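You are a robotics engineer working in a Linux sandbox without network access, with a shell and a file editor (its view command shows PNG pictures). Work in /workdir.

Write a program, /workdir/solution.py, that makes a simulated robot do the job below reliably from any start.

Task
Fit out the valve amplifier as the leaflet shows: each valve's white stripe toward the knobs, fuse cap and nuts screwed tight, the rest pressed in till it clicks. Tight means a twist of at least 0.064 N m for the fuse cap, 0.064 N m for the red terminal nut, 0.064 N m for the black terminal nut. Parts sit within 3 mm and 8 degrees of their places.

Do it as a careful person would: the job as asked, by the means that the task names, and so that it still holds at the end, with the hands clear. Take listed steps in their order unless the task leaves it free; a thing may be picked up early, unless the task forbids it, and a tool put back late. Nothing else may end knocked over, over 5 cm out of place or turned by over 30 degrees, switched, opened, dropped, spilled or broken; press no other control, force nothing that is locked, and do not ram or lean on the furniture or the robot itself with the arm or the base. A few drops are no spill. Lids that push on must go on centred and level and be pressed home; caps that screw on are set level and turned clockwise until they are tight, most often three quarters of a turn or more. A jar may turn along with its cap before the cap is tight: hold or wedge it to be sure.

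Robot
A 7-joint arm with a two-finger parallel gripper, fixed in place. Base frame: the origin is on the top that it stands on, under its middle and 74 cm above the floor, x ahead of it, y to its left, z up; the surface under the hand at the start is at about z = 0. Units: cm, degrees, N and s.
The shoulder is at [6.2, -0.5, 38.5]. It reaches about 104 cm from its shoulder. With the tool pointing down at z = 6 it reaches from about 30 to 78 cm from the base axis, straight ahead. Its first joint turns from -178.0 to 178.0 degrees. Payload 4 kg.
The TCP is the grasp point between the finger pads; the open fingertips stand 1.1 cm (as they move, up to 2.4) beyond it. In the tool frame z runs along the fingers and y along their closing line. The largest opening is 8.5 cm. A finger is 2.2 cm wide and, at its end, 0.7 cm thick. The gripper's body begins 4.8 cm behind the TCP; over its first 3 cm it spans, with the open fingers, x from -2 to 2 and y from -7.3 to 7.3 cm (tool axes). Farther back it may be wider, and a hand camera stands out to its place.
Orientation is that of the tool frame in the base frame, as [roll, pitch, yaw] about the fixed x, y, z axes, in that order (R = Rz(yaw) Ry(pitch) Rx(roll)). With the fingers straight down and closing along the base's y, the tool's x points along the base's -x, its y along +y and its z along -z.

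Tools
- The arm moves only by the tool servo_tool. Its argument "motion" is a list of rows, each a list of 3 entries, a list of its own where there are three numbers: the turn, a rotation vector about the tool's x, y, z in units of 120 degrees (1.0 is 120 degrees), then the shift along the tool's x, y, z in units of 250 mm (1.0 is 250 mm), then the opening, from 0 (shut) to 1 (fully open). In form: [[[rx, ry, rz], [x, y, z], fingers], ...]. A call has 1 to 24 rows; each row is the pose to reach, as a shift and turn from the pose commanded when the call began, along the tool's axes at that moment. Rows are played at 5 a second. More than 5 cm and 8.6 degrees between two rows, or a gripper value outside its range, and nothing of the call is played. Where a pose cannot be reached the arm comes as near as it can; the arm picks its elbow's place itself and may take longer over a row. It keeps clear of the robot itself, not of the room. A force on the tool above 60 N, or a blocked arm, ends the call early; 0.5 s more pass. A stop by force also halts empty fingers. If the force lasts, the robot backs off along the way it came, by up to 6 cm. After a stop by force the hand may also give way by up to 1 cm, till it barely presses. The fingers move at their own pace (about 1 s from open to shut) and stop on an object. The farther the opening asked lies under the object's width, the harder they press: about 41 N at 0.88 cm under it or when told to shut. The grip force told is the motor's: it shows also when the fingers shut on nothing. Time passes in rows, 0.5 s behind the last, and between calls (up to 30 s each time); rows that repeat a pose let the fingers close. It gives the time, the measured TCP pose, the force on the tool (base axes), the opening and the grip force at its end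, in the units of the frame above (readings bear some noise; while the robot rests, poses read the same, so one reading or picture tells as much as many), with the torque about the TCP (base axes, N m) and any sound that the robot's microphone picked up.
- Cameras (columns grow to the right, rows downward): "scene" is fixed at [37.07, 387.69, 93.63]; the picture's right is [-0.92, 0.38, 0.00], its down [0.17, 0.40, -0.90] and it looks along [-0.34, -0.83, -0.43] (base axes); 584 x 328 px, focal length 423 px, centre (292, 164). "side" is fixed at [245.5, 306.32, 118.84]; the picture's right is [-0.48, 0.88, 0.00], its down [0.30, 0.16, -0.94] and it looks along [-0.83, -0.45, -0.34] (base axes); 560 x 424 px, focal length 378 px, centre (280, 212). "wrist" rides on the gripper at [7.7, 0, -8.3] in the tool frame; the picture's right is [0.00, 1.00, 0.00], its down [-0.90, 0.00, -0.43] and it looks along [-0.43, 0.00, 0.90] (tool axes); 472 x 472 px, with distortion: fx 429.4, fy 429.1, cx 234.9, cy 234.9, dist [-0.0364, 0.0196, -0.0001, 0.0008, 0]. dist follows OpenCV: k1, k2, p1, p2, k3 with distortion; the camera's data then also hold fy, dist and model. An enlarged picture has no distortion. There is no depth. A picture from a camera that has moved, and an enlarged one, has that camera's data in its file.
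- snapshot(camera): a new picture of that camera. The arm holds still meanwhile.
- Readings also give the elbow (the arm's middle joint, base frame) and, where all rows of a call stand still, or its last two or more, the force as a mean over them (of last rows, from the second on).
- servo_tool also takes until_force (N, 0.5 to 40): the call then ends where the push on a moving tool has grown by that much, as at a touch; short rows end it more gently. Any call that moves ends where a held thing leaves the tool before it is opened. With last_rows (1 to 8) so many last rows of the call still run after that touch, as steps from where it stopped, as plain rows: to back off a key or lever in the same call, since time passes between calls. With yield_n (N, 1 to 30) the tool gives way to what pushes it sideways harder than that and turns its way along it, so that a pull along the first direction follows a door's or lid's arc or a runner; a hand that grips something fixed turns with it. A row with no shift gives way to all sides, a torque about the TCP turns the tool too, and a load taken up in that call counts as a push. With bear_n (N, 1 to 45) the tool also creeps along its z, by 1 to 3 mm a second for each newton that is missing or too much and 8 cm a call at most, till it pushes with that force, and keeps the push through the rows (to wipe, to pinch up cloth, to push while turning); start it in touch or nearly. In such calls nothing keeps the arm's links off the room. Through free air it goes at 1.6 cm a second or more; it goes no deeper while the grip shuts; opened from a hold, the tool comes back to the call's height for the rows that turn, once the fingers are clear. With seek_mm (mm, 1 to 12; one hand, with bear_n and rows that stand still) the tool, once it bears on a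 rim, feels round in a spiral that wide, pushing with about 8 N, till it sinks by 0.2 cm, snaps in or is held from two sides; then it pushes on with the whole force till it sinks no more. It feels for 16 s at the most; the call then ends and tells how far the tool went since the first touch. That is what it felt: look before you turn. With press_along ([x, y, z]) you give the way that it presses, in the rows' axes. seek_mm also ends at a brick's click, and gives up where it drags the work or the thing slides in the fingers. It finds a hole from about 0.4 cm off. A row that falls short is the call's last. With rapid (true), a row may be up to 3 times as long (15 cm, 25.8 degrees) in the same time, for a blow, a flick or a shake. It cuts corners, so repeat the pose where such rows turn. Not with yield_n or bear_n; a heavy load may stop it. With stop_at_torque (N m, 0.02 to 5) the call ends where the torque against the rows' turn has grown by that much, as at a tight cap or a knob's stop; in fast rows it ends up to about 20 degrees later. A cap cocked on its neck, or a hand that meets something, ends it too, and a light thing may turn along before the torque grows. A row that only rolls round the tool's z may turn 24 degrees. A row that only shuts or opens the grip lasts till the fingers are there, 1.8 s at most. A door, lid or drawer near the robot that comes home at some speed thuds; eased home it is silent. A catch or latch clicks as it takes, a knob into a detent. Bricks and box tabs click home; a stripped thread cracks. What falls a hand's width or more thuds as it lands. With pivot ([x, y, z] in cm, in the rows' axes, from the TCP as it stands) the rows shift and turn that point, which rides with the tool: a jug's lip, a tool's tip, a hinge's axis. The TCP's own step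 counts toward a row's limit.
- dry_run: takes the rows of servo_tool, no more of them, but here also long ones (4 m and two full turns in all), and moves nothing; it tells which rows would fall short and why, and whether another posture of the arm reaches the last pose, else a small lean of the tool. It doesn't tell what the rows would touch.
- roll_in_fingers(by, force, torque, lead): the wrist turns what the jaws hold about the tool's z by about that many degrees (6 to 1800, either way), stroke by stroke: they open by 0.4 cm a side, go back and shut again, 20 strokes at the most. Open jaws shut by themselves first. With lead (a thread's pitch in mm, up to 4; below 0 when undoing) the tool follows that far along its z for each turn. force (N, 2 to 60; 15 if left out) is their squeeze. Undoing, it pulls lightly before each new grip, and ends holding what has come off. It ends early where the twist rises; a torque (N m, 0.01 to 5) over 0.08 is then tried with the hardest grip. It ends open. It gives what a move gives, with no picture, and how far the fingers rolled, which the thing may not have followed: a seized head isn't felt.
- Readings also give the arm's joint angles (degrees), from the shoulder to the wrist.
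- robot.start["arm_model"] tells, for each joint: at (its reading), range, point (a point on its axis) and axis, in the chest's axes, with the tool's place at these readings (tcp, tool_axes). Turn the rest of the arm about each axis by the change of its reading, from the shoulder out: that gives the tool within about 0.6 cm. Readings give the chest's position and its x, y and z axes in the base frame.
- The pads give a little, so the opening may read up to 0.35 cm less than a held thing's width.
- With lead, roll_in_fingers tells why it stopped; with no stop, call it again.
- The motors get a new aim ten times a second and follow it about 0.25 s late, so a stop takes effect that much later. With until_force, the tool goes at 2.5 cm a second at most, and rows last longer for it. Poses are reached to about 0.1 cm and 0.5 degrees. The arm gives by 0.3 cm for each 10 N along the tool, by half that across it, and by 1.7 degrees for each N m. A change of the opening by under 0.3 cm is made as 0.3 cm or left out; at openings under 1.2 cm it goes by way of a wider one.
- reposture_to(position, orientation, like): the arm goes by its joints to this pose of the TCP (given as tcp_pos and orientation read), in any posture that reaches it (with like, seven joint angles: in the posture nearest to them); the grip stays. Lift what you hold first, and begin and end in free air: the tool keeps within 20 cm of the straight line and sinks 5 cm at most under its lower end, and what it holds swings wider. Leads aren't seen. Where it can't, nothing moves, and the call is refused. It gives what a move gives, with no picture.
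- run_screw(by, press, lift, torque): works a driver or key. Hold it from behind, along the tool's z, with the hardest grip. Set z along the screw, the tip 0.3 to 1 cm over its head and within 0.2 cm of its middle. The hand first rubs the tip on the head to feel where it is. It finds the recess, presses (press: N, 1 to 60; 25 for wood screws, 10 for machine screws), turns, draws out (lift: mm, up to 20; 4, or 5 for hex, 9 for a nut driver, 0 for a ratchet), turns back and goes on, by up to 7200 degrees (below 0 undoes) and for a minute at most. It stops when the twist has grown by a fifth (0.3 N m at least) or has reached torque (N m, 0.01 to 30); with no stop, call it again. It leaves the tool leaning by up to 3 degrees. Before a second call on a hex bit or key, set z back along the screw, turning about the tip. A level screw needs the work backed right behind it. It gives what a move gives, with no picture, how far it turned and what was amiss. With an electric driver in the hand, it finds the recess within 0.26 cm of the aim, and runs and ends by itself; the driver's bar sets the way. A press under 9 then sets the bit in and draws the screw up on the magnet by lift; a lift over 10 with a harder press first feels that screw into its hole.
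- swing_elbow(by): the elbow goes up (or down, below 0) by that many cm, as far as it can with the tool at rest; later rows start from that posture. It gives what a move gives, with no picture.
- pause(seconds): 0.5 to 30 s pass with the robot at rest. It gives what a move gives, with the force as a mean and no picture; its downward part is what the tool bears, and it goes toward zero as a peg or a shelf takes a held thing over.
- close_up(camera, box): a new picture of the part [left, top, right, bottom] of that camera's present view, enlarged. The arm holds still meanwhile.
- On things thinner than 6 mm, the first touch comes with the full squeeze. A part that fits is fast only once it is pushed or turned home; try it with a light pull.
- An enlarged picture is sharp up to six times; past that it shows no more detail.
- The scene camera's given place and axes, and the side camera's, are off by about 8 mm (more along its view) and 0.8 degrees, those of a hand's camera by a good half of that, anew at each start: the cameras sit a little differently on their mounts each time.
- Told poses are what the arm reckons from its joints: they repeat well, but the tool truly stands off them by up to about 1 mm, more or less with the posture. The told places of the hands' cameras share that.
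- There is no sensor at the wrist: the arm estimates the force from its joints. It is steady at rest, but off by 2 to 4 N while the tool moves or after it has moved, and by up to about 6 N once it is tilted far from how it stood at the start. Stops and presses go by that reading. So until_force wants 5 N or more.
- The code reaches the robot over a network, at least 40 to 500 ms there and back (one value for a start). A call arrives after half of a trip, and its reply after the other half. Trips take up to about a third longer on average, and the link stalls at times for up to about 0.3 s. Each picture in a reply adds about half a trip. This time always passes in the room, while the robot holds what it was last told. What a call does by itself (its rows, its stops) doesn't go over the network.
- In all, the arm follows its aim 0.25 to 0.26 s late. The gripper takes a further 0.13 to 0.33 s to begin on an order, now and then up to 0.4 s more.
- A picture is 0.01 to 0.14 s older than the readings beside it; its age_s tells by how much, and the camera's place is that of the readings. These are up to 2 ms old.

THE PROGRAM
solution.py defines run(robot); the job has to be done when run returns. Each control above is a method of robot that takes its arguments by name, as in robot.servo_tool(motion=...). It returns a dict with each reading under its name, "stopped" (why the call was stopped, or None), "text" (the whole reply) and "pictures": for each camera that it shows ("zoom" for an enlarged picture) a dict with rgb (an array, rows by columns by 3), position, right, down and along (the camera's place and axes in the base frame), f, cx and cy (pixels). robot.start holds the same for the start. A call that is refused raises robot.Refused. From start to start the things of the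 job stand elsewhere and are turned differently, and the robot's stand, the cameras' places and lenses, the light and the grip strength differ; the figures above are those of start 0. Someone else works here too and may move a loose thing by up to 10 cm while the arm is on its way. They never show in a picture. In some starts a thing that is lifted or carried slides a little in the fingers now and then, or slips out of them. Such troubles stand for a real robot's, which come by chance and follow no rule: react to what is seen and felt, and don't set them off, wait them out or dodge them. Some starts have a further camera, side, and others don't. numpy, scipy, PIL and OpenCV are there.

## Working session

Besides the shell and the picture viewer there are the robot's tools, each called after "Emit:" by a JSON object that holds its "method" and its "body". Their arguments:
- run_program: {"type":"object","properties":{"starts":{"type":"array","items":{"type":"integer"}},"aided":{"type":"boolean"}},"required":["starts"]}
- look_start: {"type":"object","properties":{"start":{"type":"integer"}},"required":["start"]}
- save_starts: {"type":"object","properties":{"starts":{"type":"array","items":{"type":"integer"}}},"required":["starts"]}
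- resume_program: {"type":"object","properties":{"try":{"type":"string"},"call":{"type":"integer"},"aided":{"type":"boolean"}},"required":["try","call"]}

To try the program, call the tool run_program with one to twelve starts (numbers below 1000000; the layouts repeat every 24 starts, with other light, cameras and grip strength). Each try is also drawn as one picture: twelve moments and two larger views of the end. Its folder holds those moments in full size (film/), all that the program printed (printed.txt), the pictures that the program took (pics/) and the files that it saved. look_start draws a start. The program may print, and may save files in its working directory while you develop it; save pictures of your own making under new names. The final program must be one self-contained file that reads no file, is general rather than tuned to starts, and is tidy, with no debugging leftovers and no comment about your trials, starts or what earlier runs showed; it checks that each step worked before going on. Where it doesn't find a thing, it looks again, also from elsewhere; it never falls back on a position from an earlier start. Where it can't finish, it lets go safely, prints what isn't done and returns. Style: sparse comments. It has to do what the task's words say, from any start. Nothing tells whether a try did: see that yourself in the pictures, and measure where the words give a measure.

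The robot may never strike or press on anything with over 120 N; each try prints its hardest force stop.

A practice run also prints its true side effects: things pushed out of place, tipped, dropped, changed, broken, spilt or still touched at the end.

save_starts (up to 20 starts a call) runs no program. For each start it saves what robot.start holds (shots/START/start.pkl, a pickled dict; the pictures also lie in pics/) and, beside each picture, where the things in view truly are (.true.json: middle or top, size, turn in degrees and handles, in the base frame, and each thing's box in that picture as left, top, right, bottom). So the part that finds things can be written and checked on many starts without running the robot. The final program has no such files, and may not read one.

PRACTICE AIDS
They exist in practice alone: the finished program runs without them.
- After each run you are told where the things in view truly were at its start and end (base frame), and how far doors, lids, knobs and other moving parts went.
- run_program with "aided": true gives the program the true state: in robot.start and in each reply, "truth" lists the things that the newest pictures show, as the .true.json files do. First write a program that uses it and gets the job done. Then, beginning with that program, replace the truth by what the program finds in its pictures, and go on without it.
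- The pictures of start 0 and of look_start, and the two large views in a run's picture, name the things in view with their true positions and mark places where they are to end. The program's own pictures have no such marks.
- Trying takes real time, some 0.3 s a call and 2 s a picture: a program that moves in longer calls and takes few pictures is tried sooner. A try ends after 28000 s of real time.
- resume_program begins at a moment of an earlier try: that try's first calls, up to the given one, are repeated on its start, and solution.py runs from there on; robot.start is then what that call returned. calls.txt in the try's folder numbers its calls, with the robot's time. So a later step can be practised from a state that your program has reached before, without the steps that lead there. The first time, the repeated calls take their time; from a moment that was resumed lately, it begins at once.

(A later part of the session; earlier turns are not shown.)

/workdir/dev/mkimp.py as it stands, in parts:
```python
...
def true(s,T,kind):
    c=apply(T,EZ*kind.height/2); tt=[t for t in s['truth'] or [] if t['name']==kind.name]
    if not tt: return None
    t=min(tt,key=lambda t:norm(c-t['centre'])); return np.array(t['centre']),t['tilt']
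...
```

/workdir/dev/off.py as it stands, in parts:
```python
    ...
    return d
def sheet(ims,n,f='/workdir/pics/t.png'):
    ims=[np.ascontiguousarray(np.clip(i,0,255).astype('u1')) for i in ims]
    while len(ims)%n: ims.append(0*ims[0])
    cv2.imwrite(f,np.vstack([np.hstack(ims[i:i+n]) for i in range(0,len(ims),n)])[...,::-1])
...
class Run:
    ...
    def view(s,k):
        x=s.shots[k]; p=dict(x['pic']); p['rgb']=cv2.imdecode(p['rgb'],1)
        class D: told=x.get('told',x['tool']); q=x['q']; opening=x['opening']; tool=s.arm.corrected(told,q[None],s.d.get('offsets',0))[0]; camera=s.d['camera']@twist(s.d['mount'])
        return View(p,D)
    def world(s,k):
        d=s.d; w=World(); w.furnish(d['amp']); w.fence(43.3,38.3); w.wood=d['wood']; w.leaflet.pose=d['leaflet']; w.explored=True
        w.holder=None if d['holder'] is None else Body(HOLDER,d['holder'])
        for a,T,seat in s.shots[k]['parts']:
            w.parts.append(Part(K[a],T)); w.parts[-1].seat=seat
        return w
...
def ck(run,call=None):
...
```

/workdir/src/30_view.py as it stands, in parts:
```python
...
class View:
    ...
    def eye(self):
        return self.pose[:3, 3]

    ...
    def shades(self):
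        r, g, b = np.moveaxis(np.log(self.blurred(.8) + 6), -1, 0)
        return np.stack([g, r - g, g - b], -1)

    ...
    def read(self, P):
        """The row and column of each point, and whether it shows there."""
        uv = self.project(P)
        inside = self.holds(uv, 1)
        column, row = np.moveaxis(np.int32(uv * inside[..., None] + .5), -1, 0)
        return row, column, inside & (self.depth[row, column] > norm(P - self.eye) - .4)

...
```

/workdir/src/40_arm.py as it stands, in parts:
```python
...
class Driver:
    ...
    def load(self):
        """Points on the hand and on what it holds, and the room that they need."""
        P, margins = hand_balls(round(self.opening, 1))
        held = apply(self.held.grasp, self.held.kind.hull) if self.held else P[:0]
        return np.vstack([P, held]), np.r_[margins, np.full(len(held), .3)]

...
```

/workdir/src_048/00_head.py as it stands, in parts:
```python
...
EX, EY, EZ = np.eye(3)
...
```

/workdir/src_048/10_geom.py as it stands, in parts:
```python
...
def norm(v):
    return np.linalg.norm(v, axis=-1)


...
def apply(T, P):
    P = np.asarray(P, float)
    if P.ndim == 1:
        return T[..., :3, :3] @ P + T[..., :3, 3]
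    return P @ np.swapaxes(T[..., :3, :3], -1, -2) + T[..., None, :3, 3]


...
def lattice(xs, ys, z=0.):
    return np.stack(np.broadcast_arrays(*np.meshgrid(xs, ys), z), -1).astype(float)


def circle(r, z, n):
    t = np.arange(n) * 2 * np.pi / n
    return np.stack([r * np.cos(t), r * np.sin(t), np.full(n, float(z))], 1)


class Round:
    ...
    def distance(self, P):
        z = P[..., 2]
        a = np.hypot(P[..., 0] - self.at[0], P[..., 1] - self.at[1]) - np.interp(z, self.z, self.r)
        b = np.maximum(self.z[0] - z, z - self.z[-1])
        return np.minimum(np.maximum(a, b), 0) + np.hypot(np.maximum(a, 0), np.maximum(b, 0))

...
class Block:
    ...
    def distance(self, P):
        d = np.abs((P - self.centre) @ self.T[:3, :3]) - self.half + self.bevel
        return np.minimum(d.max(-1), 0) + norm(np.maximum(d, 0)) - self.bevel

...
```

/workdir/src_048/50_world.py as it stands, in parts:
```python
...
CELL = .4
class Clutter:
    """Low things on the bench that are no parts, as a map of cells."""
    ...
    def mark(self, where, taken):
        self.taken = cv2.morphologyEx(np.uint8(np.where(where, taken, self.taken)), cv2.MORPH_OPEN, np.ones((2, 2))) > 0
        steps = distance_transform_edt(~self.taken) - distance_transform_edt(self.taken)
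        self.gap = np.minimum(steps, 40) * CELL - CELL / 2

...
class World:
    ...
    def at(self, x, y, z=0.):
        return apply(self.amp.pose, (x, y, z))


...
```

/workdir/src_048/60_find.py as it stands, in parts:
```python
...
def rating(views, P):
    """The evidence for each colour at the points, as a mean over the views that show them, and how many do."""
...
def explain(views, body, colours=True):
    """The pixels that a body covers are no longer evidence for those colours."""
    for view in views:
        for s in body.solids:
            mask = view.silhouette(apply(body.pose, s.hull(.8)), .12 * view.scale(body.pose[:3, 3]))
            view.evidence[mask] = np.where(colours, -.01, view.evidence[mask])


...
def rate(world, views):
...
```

Emit:
{"method": "run_program", "body": {"starts": [697764,611406,490662,524466,39318,534258,422675,364931,126493,213233]}}

```text
start 697764: the program ran to its end; ended at 3364 s after 1653 calls; force stops 0; side effects: gb tip tipped; gb tip was pushed out of place; picture: runs/049_start697764/film.png
truly, at the start (base frame, cm): small valve middle [44.7, -20.7, 1.4], turned -78.0 degrees; valve shield middle [74.7, -9.9, 2.1], turned 36.0 degrees; valve shield middle [43.0, 30.4, 2.1], turned -79.0 degrees; medium valve middle [51.5, -11.7, 1.8], turned 109.0 degrees; large valve middle [61.6, -3.5, 2.1], turned -41.0 degrees; leaflet middle [51.2, -31.4, 13.3], turned -135.0 degrees; amplifier chassis middle [31.8, -12.0, 5.3], turned -135.0 degrees; valve holder middle [58.0, 4.2, 0.8], turned -135.0 degrees
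truly, at the end (base frame, cm): transformer cover middle [45.0, -7.6, 8.5], turned 45.0 degrees; transformer cover middle [27.4, -25.3, 8.5], turned 45.0 degrees; capacitor middle [39.0, -13.6, 8.7], turned 16.0 degrees; capacitor middle [33.4, -19.2, 8.7], turned 87.0 degrees; fuse cap middle [36.9, 2.7, 8.3], turned 107.0 degrees; red terminal nut middle [20.6, -13.6, 7.1], turned -87.0 degrees; black terminal nut middle [17.2, -17.0, 7.1], turned -10.0 degrees; lamp lens middle [33.5, -0.7, 6.7], turned -90.0 degrees; large knob middle [29.3, -4.9, 6.7], turned 115.0 degrees; small knob middle [24.9, -9.3, 6.7], turned -175.0 degrees; small valve middle [22.2, -21.1, 10.1], turned -135.0 degrees; small valve middle [40.9, -2.4, 10.1], turned -134.0 degrees; valve shield middle [22.2, -21.1, 10.5], turned -4.0 degrees; valve shield middle [40.9, -2.4, 10.5], turned 91.0 degrees; medium valve middle [31.5, -11.7, 10.9], turned -135.0 degrees; large valve middle [36.2, -7.1, 11.8], turned -135.0 degrees

start 611406: the program ran to its end; ended at 3320 s after 1763 calls; force stops 0; side effects: none; picture: runs/049_start611406/film.png
truly, at the start (base frame, cm): transformer cover middle [21.7, -36.9, 2.9], turned -145.0 degrees; transformer cover middle [25.2, -48.2, 2.9], turned -126.0 degrees; capacitor middle [3.5, -35.9, 1.8], turned 139.0 degrees; red terminal nut middle [30.8, -31.8, 0.9], turned -10.0 degrees; small valve middle [52.4, -9.5, 1.4], turned 117.0 degrees; valve shield middle [47.6, 15.9, 2.1], turned -68.0 degrees; valve shield middle [41.3, 29.9, 2.1], turned 73.0 degrees; medium valve middle [75.9, 6.5, 1.8], turned 166.0 degrees; large valve middle [66.2, 13.1, 2.0], turned -141.0 degrees; large valve middle [32.9, 16.5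, 2.0], turned 40.0 degrees; leaflet middle [51.2, -31.4, 13.3], turned -135.0 degrees; amplifier chassis middle [31.8, -12.0, 5.3], turned -135.0 degrees
truly, at the end (base frame, cm): transformer cover middle [45.0, -7.5, 8.5], turned -135.0 degrees; transformer cover middle [27.3, -25.2, 8.5], turned -135.0 degrees; capacitor middle [39.0, -13.6, 8.7], turned 7.0 degrees; capacitor middle [33.4, -19.2, 8.7], turned 23.0 degrees; fuse cap middle [36.9, 2.7, 8.3], turned -22.0 degrees; red terminal nut middle [20.6, -13.6, 7.1], turned 32.0 degrees; black terminal nut middle [17.2, -17.0, 7.1], turned 77.0 degrees; lamp lens middle [33.5, -0.7, 6.7], turned 38.0 degrees; large knob middle [29.3, -4.9, 6.7], turned 134.0 degrees; small knob middle [24.9, -9.3, 6.7], turned 72.0 degrees; small valve middle [22.2, -21.1, 10.1], turned -135.0 degrees; small valve middle [40.8, -2.4, 10.1], turned -135.0 degrees; valve shield middle [40.8, -2.4, 10.5], turned -72.0 degrees; valve shield middle [22.2, -21.1, 10.5], turned -152.0 degrees; medium valve middle [31.5, -11.7, 10.9], turned -135.0 degrees; large valve middle [36.2, -7.1, 11.8], turned -134.0 degrees

start 490662: the program ran to its end; ended at 3384 s after 1774 calls; force stops 0; side effects: none; picture: runs/049_start490662/film.png
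truly, at the start (base frame, cm): fuse middle [50.6, 2.0, 1.6], turned -135.0 degrees; transformer cover middle [25.2, -48.2, 2.9], turned -126.0 degrees; lamp lens middle [66.1, -1.9, 0.8], turned -171.0 degrees; small valve middle [52.4, -9.5, 1.4], turned 117.0 degrees; small valve middle [70.5, -11.7, 1.4], turned -122.0 degrees; valve shield middle [47.6, 15.9, 2.1], turned -68.0 degrees; valve shield middle [41.3, 29.9, 2.1], turned 73.0 degrees; medium valve middle [75.9, 6.5, 1.8], turned 166.0 degrees; large valve middle [66.2, 13.0, 2.0], turned -141.0 degrees; large valve middle [32.9, 16.5, 2.0], turned 40.0 degrees; valve holder middle [58.0, 4.2, 0.8], turned -135.0 degrees; leaflet middle [51.2, -31.4, 13.3], turned -135.0 degrees; amplifier chassis middle [31.8, -12.0, 5.3], turned -135.0 degrees; thumb wheel middle [72.5, 10.2, 0.4], turned -135.0 degrees; thumb wheel middle [68.3, 14.5, 0.4], turned -135.0 degrees; tailpiece middle [74.4, 16.4, 0.6], turned -135.0 degrees
truly, at the end (base frame, cm): transformer cover middle [45.0, -7.6, 8.5], turned -135.0 degrees; transformer cover middle [27.4, -25.2, 8.5], turned -135.0 degrees; capacitor middle [33.4, -19.2, 8.7], turned -111.0 degrees; capacitor middle [39.0, -13.6, 8.7], turned 21.0 degrees; fuse cap middle [36.9, 2.7, 8.3], turned -22.0 degrees; red terminal nut middle [20.6, -13.6, 7.1], turned 28.0 degrees; black terminal nut middle [17.2, -17.0, 7.1], turned 77.0 degrees; lamp lens middle [33.5, -0.7, 6.7], turned 71.0 degrees; large knob middle [29.3, -4.9, 6.7], turned 149.0 degrees; small knob middle [24.9, -9.3, 6.7], turned 75.0 degrees; small valve middle [40.8, -2.4, 10.1], turned -135.0 degrees; small valve middle [22.2, -21.1, 10.1], turned -135.0 degrees; valve shield middle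 [22.2, -21.1, 10.5], turned -18.0 degrees; valve shield middle [40.8, -2.4, 10.5], turned 122.0 degrees; medium valve middle [31.5, -11.7, 10.9], turned -134.0 degrees; large valve middle [36.2, -7.1, 11.8], turned -135.0 degrees

start 524466: the program ran to its end; ended at 3804 s after 1721 calls; force stops 0; side effects: none; picture: runs/049_start524466/film.png
truly, at the start (base frame, cm): fuse middle [35.8, 39.5, 1.6], turned -94.0 degrees; transformer cover middle [40.6, -23.6, 2.9], turned 39.0 degrees; small valve middle [30.0, 47.1, 1.4], turned -7.0 degrees; valve shield middle [14.7, 56.0, 2.1], turned -82.0 degrees; valve shield middle [10.2, 25.7, 2.1], turned 42.0 degrees; large valve middle [48.6, 53.7, 2.0], turned -3.0 degrees; large valve middle [52.1, 43.5, 2.0], turned -49.0 degrees; valve holder middle [39.8, 46.0, 0.8], turned -94.0 degrees; leaflet middle [58.4, 14.0, 13.3], turned -90.0 degrees; amplifier chassis middle [31.0, 14.0, 5.3], turned -90.0 degrees; thumb wheel middle [38.0, 58.5, 0.4], turned -90.0 degrees; thumb wheel middle [44.0, 58.5, 0.4], turned -90.0 degrees
truly, at the end (base frame, cm): transformer cover middle [37.2, 1.5, 8.5], turned -90.0 degrees; transformer cover middle [37.2, 26.5, 8.5], turned 90.0 degrees; capacitor middle [37.2, 18.0, 8.7], turned -55.0 degrees; capacitor middle [37.2, 10.0, 8.7], turned -152.0 degrees; fuse cap middle [24.2, 28.0, 8.3], turned -61.0 degrees; red terminal nut middle [24.2, 5.0, 7.1], turned 43.0 degrees; black terminal nut middle [24.2, 0.2, 7.1], turned -132.0 degrees; lamp lens middle [24.2, 23.2, 6.7], turned 91.0 degrees; large knob middle [24.2, 17.3, 6.7], turned -32.0 degrees; small knob middle [24.2, 11.0, 6.7], turned -163.0 degrees; small valve middle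 [30.6, 0.8, 10.1], turned -90.0 degrees; small valve middle [30.6, 27.2, 10.1], turned -90.0 degrees; valve shield middle [30.6, 27.2, 10.5], turned -92.0 degrees; valve shield middle [30.6, 0.8, 10.5], turned 30.0 degrees; medium valve middle [30.6, 14.0, 10.9], turned -90.0 degrees; large valve middle [30.6, 20.6, 11.8], turned -91.0 degrees

start 39318: the program ran to its end; ended at 3031 s after 1571 calls; force stops 0; side effects: none; picture: runs/049_start39318/film.png
truly, at the start (base frame, cm): fuse middle [50.6, 2.0, 1.6], turned -135.0 degrees; transformer cover middle [21.7, -36.9, 2.9], turned -145.0 degrees; lamp lens middle [66.1, -1.9, 0.8], turned -171.0 degrees; small valve middle [52.4, -9.5, 1.4], turned 117.0 degrees; small valve middle [70.5, -11.7, 1.4], turned -122.0 degrees; valve shield middle [47.6, 15.9, 2.1], turned -68.0 degrees; valve shield middle [41.3, 29.9, 2.1], turned 73.0 degrees; medium valve middle [75.9, 6.5, 1.8], turned 166.0 degrees; large valve middle [66.2, 13.1, 2.0], turned -141.0 degrees; large valve middle [32.9, 16.5, 2.0], turned 40.0 degrees; valve holder middle [58.0, 4.2, 0.8], turned -135.0 degrees; switch tip middle [63.2, 19.4, 0.9], turned -135.0 degrees; orange knob middle [59.0, 23.6, 0.8], turned -135.0 degrees; thumb wheel middle [68.3, 14.5, 0.4], turned -135.0 degrees; thumb wheel middle [72.5, 10.3, 0.4], turned -135.0 degrees; cap nut middle [67.3, 23.5, 0.8], turned -135.0 degrees
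truly, at the end (base frame, cm): transformer cover middle [45.0, -7.6, 8.5], turned -135.0 degrees; transformer cover middle [27.4, -25.2, 8.5], turned -135.0 degrees; capacitor middle [39.0, -13.6, 8.7], turned -99.0 degrees; capacitor middle [33.4, -19.2, 8.7], turned -1.0 degrees; fuse cap middle [36.9, 2.7, 8.3], turned -171.0 degrees; red terminal nut middle [20.6, -13.6, 7.1], turned 92.0 degrees; black terminal nut middle [17.3, -17.0, 7.1], turned 77.0 degrees; lamp lens middle [33.5, -0.7, 6.7], turned 56.0 degrees; large knob middle [29.4, -4.9, 6.7], turned 150.0 degrees; small knob middle [24.9, -9.3, 6.7], turned 71.0 degrees; small valve middle [40.9, -2.4, 10.1], turned -135.0 degrees; small valve middle [22.2, -21.1, 10.1], turned -135.0 degrees; valve shield middle [40.9, -2.4, 10.5], turned 103.0 degrees; valve shield middle [22.2, -21.1, 10.5], turned -17.0 degrees; medium valve middle [31.5, -11.7, 10.9], turned -135.0 degrees; large valve middle [36.2, -7.1, 11.8], turned -135.0 degrees

start 534258: the program ran to its end; ended at 3672 s after 1901 calls; force stops 0; side effects: none; picture: runs/049_start534258/film.png
truly, at the start (base frame, cm): transformer cover middle [40.6, -23.6, 2.9], turned 40.0 degrees; capacitor middle [61.2, -20.9, 1.8], turned 175.0 degrees; small knob middle [45.9, -12.8, 0.9], turned -128.0 degrees; valve shield middle [14.7, 56.0, 2.1], turned -82.0 degrees; valve shield middle [10.2, 25.7, 2.1], turned 42.0 degrees; medium valve middle [24.7, 44.1, 1.8], turned -1.0 degrees; large valve middle [48.6, 53.7, 2.0], turned -3.0 degrees; large valve middle [52.1, 43.5, 2.0], turned -49.0 degrees; leaflet middle [58.4, 14.0, 13.3], turned -90.0 degrees; amplifier chassis middle [31.0, 14.0, 5.3],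 turned -90.0 degrees
truly, at the end (base frame, cm): transformer cover middle [37.2, 1.5, 8.5], turned -90.0 degrees; transformer cover middle [37.2, 26.5, 8.5], turned 90.0 degrees; capacitor middle [37.2, 18.0, 8.7], turned -152.0 degrees; capacitor middle [37.2, 10.0, 8.7], turned -78.0 degrees; fuse cap middle [24.2, 28.0, 8.3], turned 94.0 degrees; red terminal nut middle [24.2, 5.0, 7.1], turned 42.0 degrees; black terminal nut middle [24.2, 0.2, 7.1], turned -132.0 degrees; lamp lens middle [24.2, 23.2, 6.7], turned -103.0 degrees; large knob middle [24.2, 17.3, 6.7], turned -31.0 degrees; small knob middle [24.2, 11.0, 6.7], turned -159.0 degrees; small valve middle [30.6, 27.2, 10.1], turned -90.0 degrees; small valve middle [30.6, 0.8, 10.1], turned -90.0 degrees; valve shield middle [30.6, 27.2, 10.5], turned -8.0 degrees; valve shield middle [30.6, 0.8, 10.5], turned -15.0 degrees; medium valve middle [30.6, 14.0, 10.9], turned -90.0 degrees; large valve middle [30.6, 20.6, 11.8], turned -90.0 degrees

start 422675: the program ran to its end; ended at 3879 s after 2016 calls; force stops 0; side effects: none; picture: runs/049_start422675/film.png
truly, at the start (base frame, cm): transformer cover middle [37.7, -6.7, 2.9], turned 0.0 degrees; transformer cover middle [53.6, -17.4, 2.9], turned -130.0 degrees; capacitor middle [42.0, -16.7, 1.8], turned 169.0 degrees; red terminal nut middle [47.3, -6.9, 0.9], turned 46.0 degrees; black terminal nut middle [44.5, 10.4, 0.9], turned -74.0 degrees; small knob middle [44.8, 3.2, 0.9], turned 135.0 degrees; valve shield middle [48.0, 45.5, 2.1], turned -98.0 degrees; valve shield middle [21.8, 43.7, 2.1], turned 82.0 degrees; medium valve middle [9.1, 45.5, 1.8], turned 119.0 degrees; large valve middle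 [44.2, 60.7, 2.1], turned -101.0 degrees; large valve middle [17.0, 60.3, 2.0], turned -146.0 degrees; leaflet middle [58.4, 19.0, 13.3], turned -90.0 degrees; amplifier chassis middle [31.0, 19.0, 5.3], turned -90.0 degrees
truly, at the end (base frame, cm): transformer cover middle [37.2, 31.5, 8.5], turned 90.0 degrees; transformer cover middle [37.2, 6.5, 8.5], turned 90.0 degrees; capacitor middle [37.2, 15.0, 8.7], turned 66.0 degrees; capacitor middle [37.2, 23.0, 8.7], turned 20.0 degrees; fuse cap middle [24.2, 33.0, 8.3], turned -133.0 degrees; red terminal nut middle [24.2, 10.0, 7.1], turned 64.0 degrees; black terminal nut middle [24.2, 5.2, 7.1], turned 35.0 degrees; lamp lens middle [24.2, 28.2, 6.7], turned -39.0 degrees; large knob middle [24.2, 22.3, 6.7], turned 140.0 degrees; small knob middle [24.2, 16.0, 6.7], turned 150.0 degrees; small valve middle [30.6, 32.2, 10.1], turned -90.0 degrees; small valve middle [30.6, 5.8, 10.1], turned -90.0 degrees; valve shield middle [30.6, 5.8, 10.5], turned -45.0 degrees; valve shield middle [30.6, 32.2, 10.5], turned 35.0 degrees; medium valve middle [30.6, 19.0, 10.9], turned -90.0 degrees; large valve middle [30.6, 12.4, 11.8], turned -90.0 degrees

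start 364931: the program ran to its end; ended at 3313 s after 1791 calls; force stops 0; side effects: none; picture: runs/049_start364931/film.png
truly, at the start (base frame, cm): fuse middle [34.4, 42.2, 1.6], turned -90.0 degrees; transformer cover middle [37.7, -6.7, 2.9], turned 0.0 degrees; transformer cover middle [53.6, -17.4, 2.9], turned -130.0 degrees; capacitor middle [17.6, -11.5, 1.8], turned -89.0 degrees; capacitor middle [42.0, -16.7, 1.8], turned 169.0 degrees; lamp lens middle [17.0, 37.3, 0.8], turned -72.0 degrees; small valve middle [29.2, 43.2, 1.4], turned 158.0 degrees; small valve middle [58.6, 50.1, 1.4], turned -123.0 degrees; valve shield middle [48.0, 45.5, 2.1], turned -98.0 degrees; valve shield middle [21.8, 43.7, 2.1], turned 82.0 degrees; medium valve middle [9.1, 45.5, 1.8], turned 119.0 degrees; large valve middle [44.2, 60.8, 2.1], turned -101.0 degrees; large valve middle [17.0, 60.3, 2.0], turned -146.0 degrees; orange knob middle [25.0, 63.4, 0.8], turned -90.0 degrees; switch tip middle [31.0, 63.4, 0.9], turned -90.0 degrees; black knob middle [25.0, 69.2, 0.8], turned -90.0 degrees
truly, at the end (base frame, cm): transformer cover middle [37.2, 31.5, 8.5], turned 90.0 degrees; transformer cover middle [37.2, 6.5, 8.5], turned -90.0 degrees; capacitor middle [37.2, 15.0, 8.7], turned -129.0 degrees; capacitor middle [37.2, 23.0, 8.7], turned 75.0 degrees; fuse cap middle [24.2, 33.0, 8.3], turned 77.0 degrees; red terminal nut middle [24.2, 10.0, 7.1], turned 60.0 degrees; black terminal nut middle [24.2, 5.2, 7.1], turned 6.0 degrees; lamp lens middle [24.2, 28.2, 6.7], turned -132.0 degrees; large knob middle [24.2, 22.3, 6.7], turned 140.0 degrees; small knob middle [24.2, 16.0, 6.7], turned 150.0 degrees; small valve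 middle [30.6, 32.2, 10.1], turned -90.0 degrees; small valve middle [30.6, 5.8, 10.1], turned -90.0 degrees; valve shield middle [30.6, 5.8, 10.5], turned -45.0 degrees; valve shield middle [30.6, 32.2, 10.5], turned -45.0 degrees; medium valve middle [30.6, 19.0, 10.9], turned -89.0 degrees; large valve middle [30.6, 12.4, 11.8], turned -90.0 degrees

start 126493: the program ran to its end; ended at 3421 s after 1726 calls; force stops 0; side effects: none; picture: runs/049_start126493/film.png
truly, at the start (base frame, cm): fuse middle [34.4, 42.2, 1.6], turned -90.0 degrees; lamp lens middle [28.0, 41.1, 0.8], turned 131.0 degrees; small knob middle [45.0, 17.4, 0.9], turned 56.0 degrees; valve shield middle [11.7, 32.1, 2.1], turned -165.0 degrees; valve shield middle [6.9, 53.1, 2.1], turned -167.0 degrees; medium valve middle [24.3, 49.1, 1.8], turned 43.0 degrees; large valve middle [50.5, 43.8, 2.0], turned 96.0 degrees; large valve middle [51.2, 51.4, 2.0], turned 101.0 degrees; amplifier chassis middle [31.0, 19.0, 5.3], turned -90.0 degrees; leaflet middle [58.4, 19.0, 13.3], turned -90.0 degrees; valve holder middle [38.0, 49.0, 0.8], turned -90.0 degrees
truly, at the end (base frame, cm): transformer cover middle [37.2, 6.5, 8.5], turned -90.0 degrees; transformer cover middle [37.2, 31.5, 8.5], turned 90.0 degrees; capacitor middle [37.2, 15.0, 8.7], turned 99.0 degrees; capacitor middle [37.2, 23.0, 8.7], turned -38.0 degrees; fuse cap middle [24.2, 33.0, 8.3], turned -128.0 degrees; red terminal nut middle [24.2, 10.0, 7.1], turned 24.0 degrees; black terminal nut middle [24.2, 5.2, 7.1], turned -168.0 degrees; lamp lens middle [24.2, 28.2, 6.7], turned -124.0 degrees; large knob middle [24.2, 22.3, 6.7], turned 138.0 degrees; small knob middle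 [24.2, 16.0, 6.7], turned 102.0 degrees; small valve middle [30.6, 32.2, 10.1], turned -90.0 degrees; small valve middle [30.6, 5.8, 10.1], turned -90.0 degrees; valve shield middle [30.6, 32.2, 10.5], turned -105.0 degrees; valve shield middle [30.6, 5.8, 10.5], turned 30.0 degrees; medium valve middle [30.6, 19.0, 10.9], turned -90.0 degrees; large valve middle [30.6, 25.6, 11.8], turned -90.0 degrees

start 213233: the program ran to its end; ended at 3432 s after 1700 calls; force stops 0; side effects: none; picture: runs/049_start213233/film.png
truly, at the start (base frame, cm): transformer cover middle [20.5, -37.8, 2.9], turned 156.0 degrees; capacitor middle [5.0, -26.4, 1.8], turned -175.0 degrees; large knob middle [-0.5, -34.8, 0.9], turned 155.0 degrees; small valve middle [34.5, 12.1, 1.4], turned 140.0 degrees; small valve middle [46.5, 16.8, 1.4], turned -12.0 degrees; valve shield middle [45.6, 32.8, 2.1], turned 108.0 degrees; valve shield middle [22.5, 5.8, 2.1], turned 75.0 degrees; medium valve middle [40.5, 24.2, 1.8], turned -60.0 degrees; large valve middle [65.1, -4.7, 2.0], turned 162.0 degrees; large valve middle [41.2, -22.3, 2.0], turned -64.0 degrees; leaflet middle [51.2, -31.4, 13.3], turned -135.0 degrees; amplifier chassis middle [31.8, -12.0, 5.3], turned -135.0 degrees; valve holder middle [55.2, 6.1, 0.8], turned -137.0 degrees
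truly, at the end (base frame, cm): transformer cover middle [45.0, -7.6, 8.5], turned -135.0 degrees; transformer cover middle [27.3, -25.2, 8.5], turned -135.0 degrees; capacitor middle [33.4, -19.2, 8.7], turned 36.0 degrees; capacitor middle [39.0, -13.6, 8.7], turned -116.0 degrees; fuse cap middle [36.9, 2.7, 8.3], turned -132.0 degrees; red terminal nut middle [20.6, -13.6, 7.1], turned -161.0 degrees; black terminal nut middle [17.2, -17.0, 7.1], turned 0.0 degrees; lamp lens middle [33.5, -0.7, 6.7], turned 179.0 degrees; large knob middle [29.3, -4.9, 6.7], turned 96.0 degrees; small knob middle [24.9, -9.3, 6.7], turned -55.0 degrees; small valve middle [40.9, -2.4, 10.1], turned -135.0 degrees; small valve middle [22.2, -21.0, 10.1], turned -135.0 degrees; valve shield middle [40.9, -2.4, 10.5], turned 159.0 degrees; valve shield middle [22.2, -21.1, 10.5], turned -22.0 degrees; medium valve middle [31.5, -11.7, 10.9], turned -135.0 degrees; large valve middle [36.2, -7.1, 11.8], turned -135.0 degrees
```

```bash
cd /workdir; for d in runs/049_*; do echo "$d: printed=$(wc -c < $d/printed.txt) $(head -c 150 $d/printed.txt)"; done; ls runs/049_start697764 runs/049_start697764/film; ls runs/049_start697764/pics | wc -l; ls runs/049_start697764/pics | head -5; ls runs/049_start697764/pics | tail -4
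```

```text
runs/049_start126493: printed=0 
runs/049_start213233: printed=0 
runs/049_start364931: printed=0 
runs/049_start39318: printed=0 
runs/049_start422675: printed=0 
runs/049_start490662: printed=0 
runs/049_start524466: printed=0 
runs/049_start534258: printed=0 
runs/049_start611406: printed=0 
runs/049_start697764: printed=0 
runs/049_start697764:
calls.txt
film
film.png
pics
printed.txt
solution.py

runs/049_start697764/film:
00_0s.png
01_86s.png
02_172s.png
03_343s.png
04_527s.png
05_815s.png
06_1119s.png
07_1380s.png
08_1702s.png
09_2321s.png
10_2857s.png
11_3364s.png
418
000_scene.json
000_scene.png
000_side.json
000_side.png
000_wrist.json
995_zoom.json
995_zoom.png
996_zoom.json
996_zoom.png
```

View /workdir/runs/049_start697764/film.png

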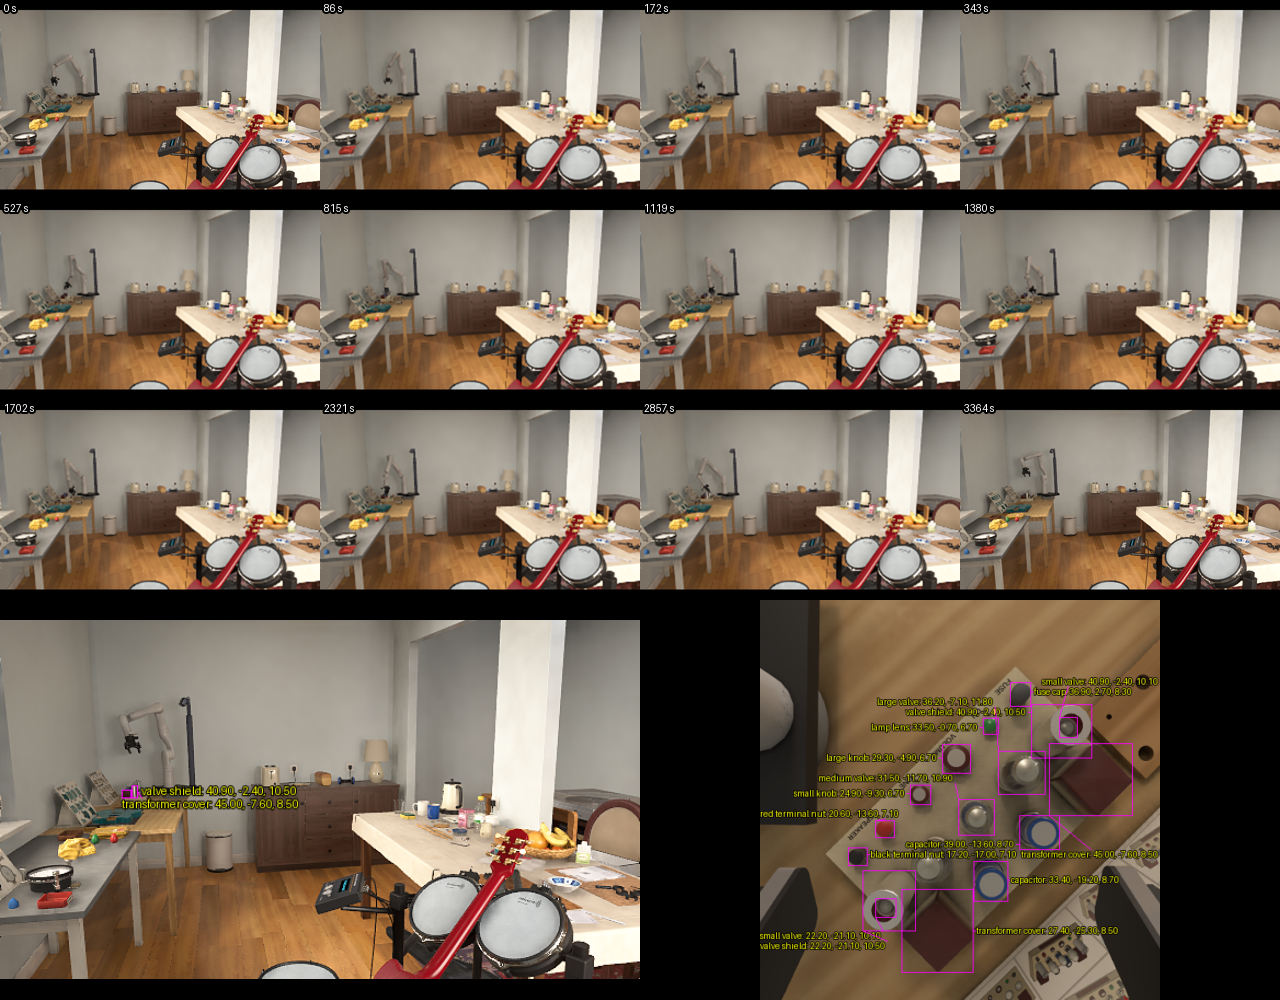

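```bash
cd /workdir; export OMP_NUM_THREADS=1 OPENBLAS_NUM_THREADS=1; d=runs/049_start697764; cat $d/pics/995_zoom.json | head -c 700; echo; head -3 $d/calls.txt; python3 - <<'P'
import glob,json,numpy as np,cv2
d='runs/049_start697764'; out=[]
P=np.array([63.2,19.4,.9])
for f in sorted(glob.glob(d+'/pics/*_zoom.json'),key=lambda f:int(f.split('/')[-1].split('_')[0])):
    j=json.load(open(f)); n=int(f.split('/')[-1].split('_')[0])
    v=P-np.array(j['position']); z=v@j['along']; u=np.array([v@j['right'],v@j['down']])/z*j['f']+[j['cx'],j['cy']]
    im=cv2.imread(f[:-4]+'png')
    if z>0 and (u>0).all() and (u<im.shape[0]).all(): out.append(n)
print(out)
P
```

```text
{"position": [19.86, -6.3, 21.36], "right": [0.5004, 0.8658, 0.0019], "down": [0.8342, -0.4826, 0.2668], "along": [0.2319, -0.1319, -0.9638], "f": 817.6, "cx": 245.1, "cy": 70.1, "age_s": 0.026}
1 1.7 s servo_tool
2 2.8 s servo_tool
3 6.0 s reposture_to
[5, 44, 47, 49, 59, 62, 64, 205, 321, 328, 330, 336, 344, 1054, 1067, 1069, 1071, 1073, 1075, 1077, 1079, 1405, 1409, 1445, 1541, 1543, 1547, 1556, 1599, 1648, 1686]
```

```bash
cd /workdir; export OMP_NUM_THREADS=1 OPENBLAS_NUM_THREADS=1; cat > dev/spot.py <<'P'
import sys,glob,json,numpy as np,cv2
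# usage: spot.py run x y span n...   bench patch as seen in these pictures
d=glob.glob('/workdir/runs/'+sys.argv[1])[0]; x,y,s=map(float,sys.argv[2:5]); ims=[]
g=np.linspace(-s/2,s/2,260); P=np.stack(np.broadcast_arrays(x-g[:,None],y-g[None],.5),-1)
for n in sys.argv[5:]:
    f=d+'/pics/%03d_zoom'%int(n); j=json.load(open(f+'.json')); v=P-j['position']; z=np.maximum(v@j['along'],.1)
    im=cv2.remap(cv2.imread(f+'.png'),np.float32(v@j['right']/z*j['f']+j['cx']),np.float32(v@j['down']/z*j['f']+j['cy']),1)
    cv2.putText(im,n,(3,15),0,.5,(0,255,0),2); ims.append(im)
while len(ims)%5: ims.append(0*ims[0])
cv2.imwrite('/workdir/pics/t.png',np.vstack([np.hstack(ims[i:i+5]) for i in range(0,len(ims),5)]))
P
python3 dev/spot.py 049_start697764 62 19 30 44 47 59 205 321 328 330 336 344 1054 1067 1071 1079 1405 1409 1445 1541 1556 1599 1686
```

```text
(no output)
```

View /workdir/pics/t.png

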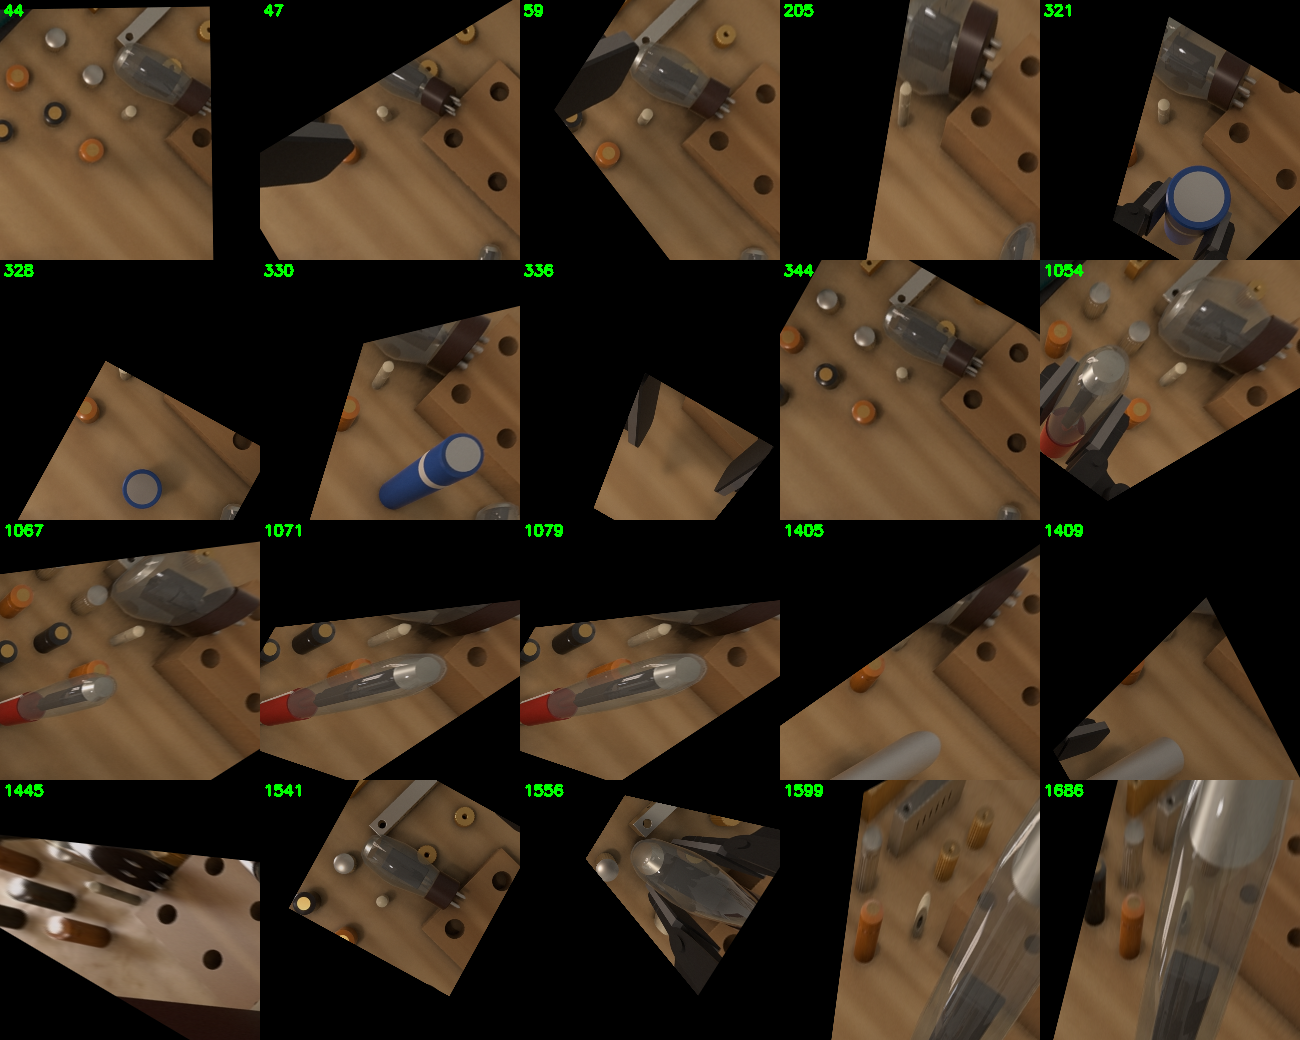

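```bash
cd /workdir; export OMP_NUM_THREADS=1 OPENBLAS_NUM_THREADS=1; ls runs/049_start697764/pics | grep -E "^15[3-9].*png" | tr '\n' ' '; python3 - <<'P'
import cv2,numpy as np,glob
ims=[cv2.resize(cv2.imread('runs/049_start697764/pics/%d_zoom.png'%n),(400,400)) for n in (1541,1543,1547,1556)]
cv2.imwrite('pics/t.png',np.hstack(ims))
P
python3 - <<'P'
import glob,json
seen={}
for f in glob.glob('/workdir/shots/*/pics/*.true.json'):
    j=json.load(open(f)); j=j if isinstance(j,list) else j.get('things',j)
    for t in j:
        seen.setdefault(t['name'],t.get('size'))
print(seen)
P
```

```text
1541_zoom.png 1543_zoom.png 1547_zoom.png 1556_zoom.png 1585_zoom.png 158_zoom.png 1594_zoom.png 1596_zoom.png 1599_zoom.png 159_zoom.png {'transformer cover': [5.6, 6.0, 5.8], 'capacitor': [3.5, 3.5, 6.2], 'black terminal nut': [1.9, 1.9, 1.7], 'lamp lens': [1.8, 1.8, 1.5], 'large knob': [3.4, 3.4, 1.8], 'small valve': [2.9, 2.9, 8.4], 'valve shield': [4.1, 4.1, 9.8], 'medium valve': [3.8, 3.6, 10.0], 'large valve': [4.5, 4.3, 11.7], 'leaflet': [42.0, 19.3, 26.5], 'amplifier chassis': [34.0, 20.0, 10.6], 'fuse': [0.6, 0.6, 3.2], 'orange knob': [2.5, 2.5, 1.6], 'black knob': [2.5, 2.5, 1.6], 'valve holder': [18.6, 12.2, 1.6], 'fuse cap': [2.2, 2.2, 2.3], 'thumb wheel': [2.2, 2.2, 0.8], 'switch tip': [1.2, 1.2, 1.8], 'cap nut': [2.2, 2.2, 1.6], 'small knob': [2.4, 2.4, 1.8], 'tailpiece': [1.8, 10.4, 1.2], 'red terminal nut': [1.9, 1.9, 1.7]}
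```

View /workdir/pics/t.png

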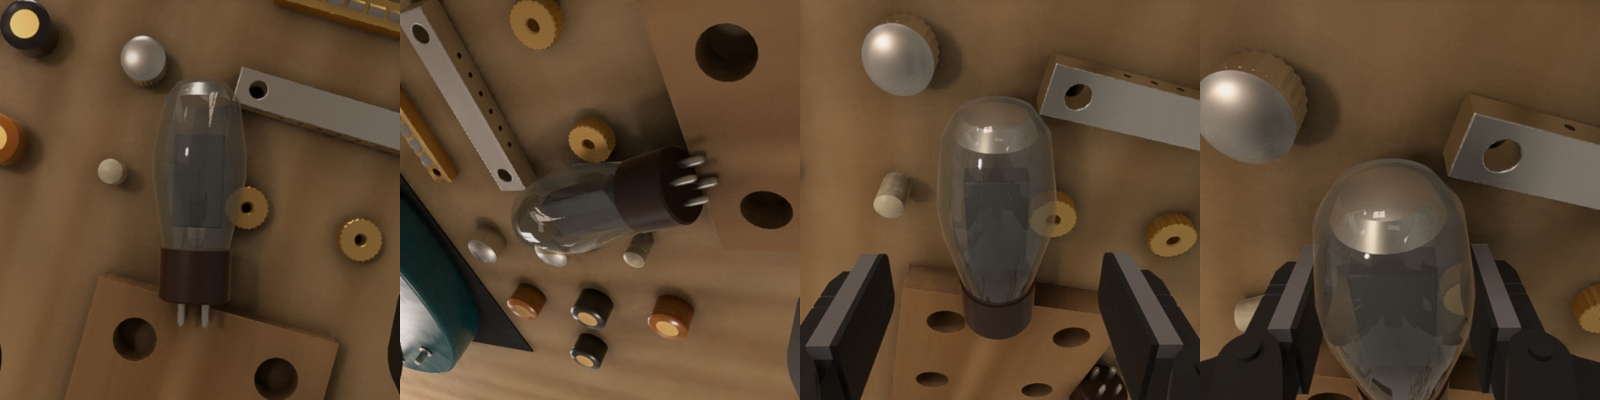

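```bash
cd /workdir; export OMP_NUM_THREADS=1 OPENBLAS_NUM_THREADS=1; cat > /tmp/c.py <<'P'
exec(open('dev/off.py').read())
ims=[]
for d in sorted(glob.glob('runs/047_*')+glob.glob('runs/045_*')):
    run=d.split('/')[1]; out=[]
    for call in (100,None):
        w=ck(run,call).world
        out.append(round(float(w.clutter.distance(w.at(-44.4,0,0)[None])[0]),1))
        if call: 
            t=w.clutter.taken[40:170,:90]; im=np.dstack([t*255]*3).astype('u1'); cv2.circle(im,(34,60),4,(255,0,0),1); ims.append(cv2.resize(im,None,fx=1.5,fy=1.5,interpolation=0))
    print(run,int(run.split('start')[1])%24,out)
sheet(ims,10)
P
python3 /tmp/c.py
```

```text
045_start190343 23 [-0.6, 1.5]
045_start20 20 [0.4, 1.8]
045_start21 21 [0.4, 3.9]
045_start22 22 [0.4, 3.0]
045_start23 23 [0.4, 1.2]
045_start30517 13 [-0.6, -0.6]
045_start4811 11 [0.2, 3.0]
045_start512008 16 [0.2, 2.9]
045_start77202 18 [0.7, 0.7]
045_start864129 9 [0.6, 3.6]
047_start124065 9 [0.7, 3.2]
047_start267362 2 [0.4, 2.4]
047_start372884 20 [-0.6, 2.1]
047_start40982 14 [-0.6, 1.6]
047_start798788 20 [1.2, 0.6]
047_start863789 5 [0.2, 3.1]
047_start870525 21 [0.4, 0.2]
047_start962992 16 [-0.6, 2.9]
047_start9910 22 [0.4, 1.4]
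047_start991349 5 [-0.6, 3.2]
```

View /workdir/pics/t.png

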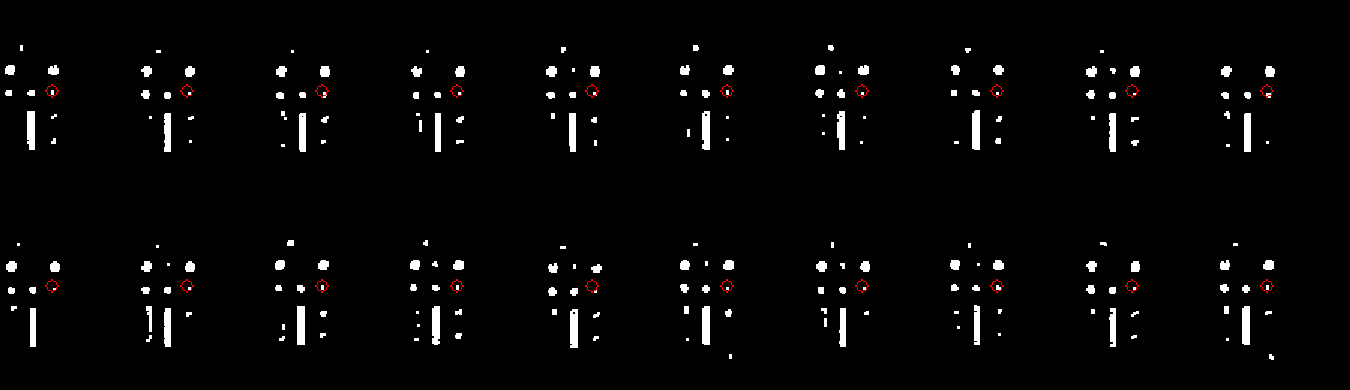

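```bash
cd /workdir; export OMP_NUM_THREADS=1 OPENBLAS_NUM_THREADS=1; cat > dev/tclut.py <<'P'
exec(open('dev/off.py').read())
def odd(v):
    px=v.f/v.eye[2]; k=.25 if px<25 else .125
    small=cv2.resize(v.rgb,None,fx=k,fy=k,interpolation=cv2.INTER_AREA)
    bg=cv2.medianBlur(small,int(2.5*px*k)*2+1); bg=np.log(np.float32(cv2.resize(bg,v.rgb.shape[1::-1]))+6); r,g,b=np.moveaxis(bg,-1,0)
    return v.shades()-np.stack([g,r-g,g-b],-1)
ims=[]
for run in sys.argv[1:]:
    r=Run(run); w=r.world(27); views=[r.view(k) for k in range(8,26)]; rate(w,views)
    for p in w.parts: explain(views,p)
    C=apply(w.amp.pose,lattice(np.arange(-58,-30,.2),np.arange(-16,24,.2)))*[1,1,0]+1.*EZ
    m,c=rating(views,C); rgb=0; D=[]; n=0
    for v in views:
        row,col,sh=v.read(C); 
        if sh.any(): rgb=rgb+v.rgb[row,col]*sh[...,None]*1.; D.append(np.where(sh[...,None],odd(v)[row,col],np.nan))
    D=np.array(D); M=np.nan_to_num(np.nanmean(D,0)); N=np.nan_to_num(np.nanmedian(norm(D/[.25,.05,.06]),0))
    ims+=[rgb/np.maximum(c,1)[...,None],np.dstack([128-127*m[...,-1]]*3),128+M*[300,800,800],np.dstack([N*60]*3)]
sheet(ims,8)
P
python3 dev/tclut.py 047_start798788 047_start124065 047_start267362 047_start863789 047_start870525 047_start9910 045_start77202 045_start864129 2>&1 | grep -v -i warn | tail -3
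```

```text
(no output)
```

View /workdir/pics/t.png

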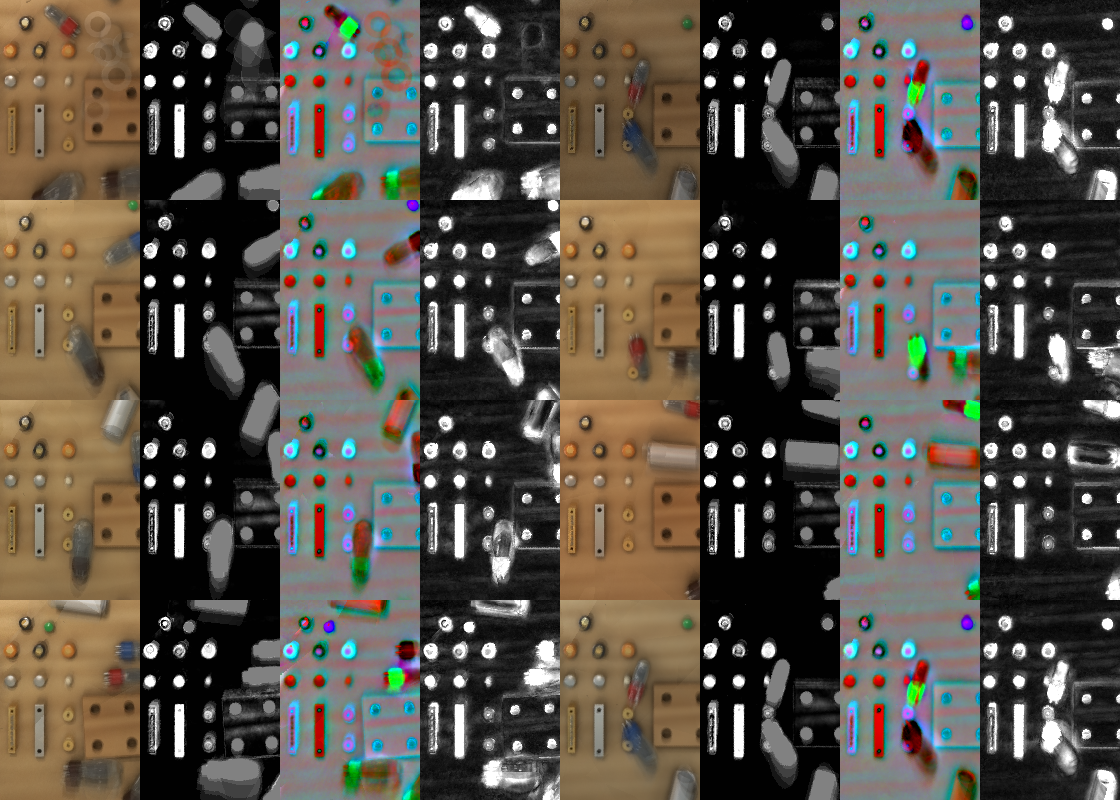

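```bash
cd /workdir; export OMP_NUM_THREADS=1 OPENBLAS_NUM_THREADS=1; cat > /tmp/c2.py <<'P'
exec(open('dev/off.py').read())
c=Clutter(lattice(np.arange(0,20,CELL),np.arange(0,20,CELL))); t=np.zeros_like(c.taken); t[10:13,10:13]=True
c.mark(t|True,t)
for k in range(4): print(np.argwhere(c.taken).mean(0)); c.mark(t&False,t)
P
python3 /tmp/c2.py; for d in runs/04[0-7]_*; do [ -f $d/data.pkl ] && ls $d/ck00* >/dev/null 2>&1 && echo -n "$(basename $d):$(( ${d##*start} % 24 )) "; done
```

```text
[12. 12.]
[13. 13.]
[14. 14.]
[15. 15.]
040_start120:0 040_start128:8 040_start129:9 040_start131:11 040_start132:12 040_start134:14 040_start136:16 040_start137:17 040_start138:18 040_start139:19 041_start145:1 043_start157:13 043_start158:14 043_start159:15 043_start160:16 043_start161:17 043_start162:18 044_start168:0 044_start169:1 044_start170:2 044_start171:3 044_start172:4 044_start173:5 044_start174:6 044_start175:7 044_start176:8 044_start177:9 045_start190343:23 045_start20:20 045_start21:21 045_start22:22 045_start23:23 045_start30517:13 045_start4811:11 045_start512008:16 045_start77202:18 045_start864129:9 047_start124065:9 047_start267362:2 047_start372884:20 047_start40982:14 047_start798788:20 047_start863789:5 047_start870525:21 047_start962992:16 047_start9910:22 047_start991349:5 
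```

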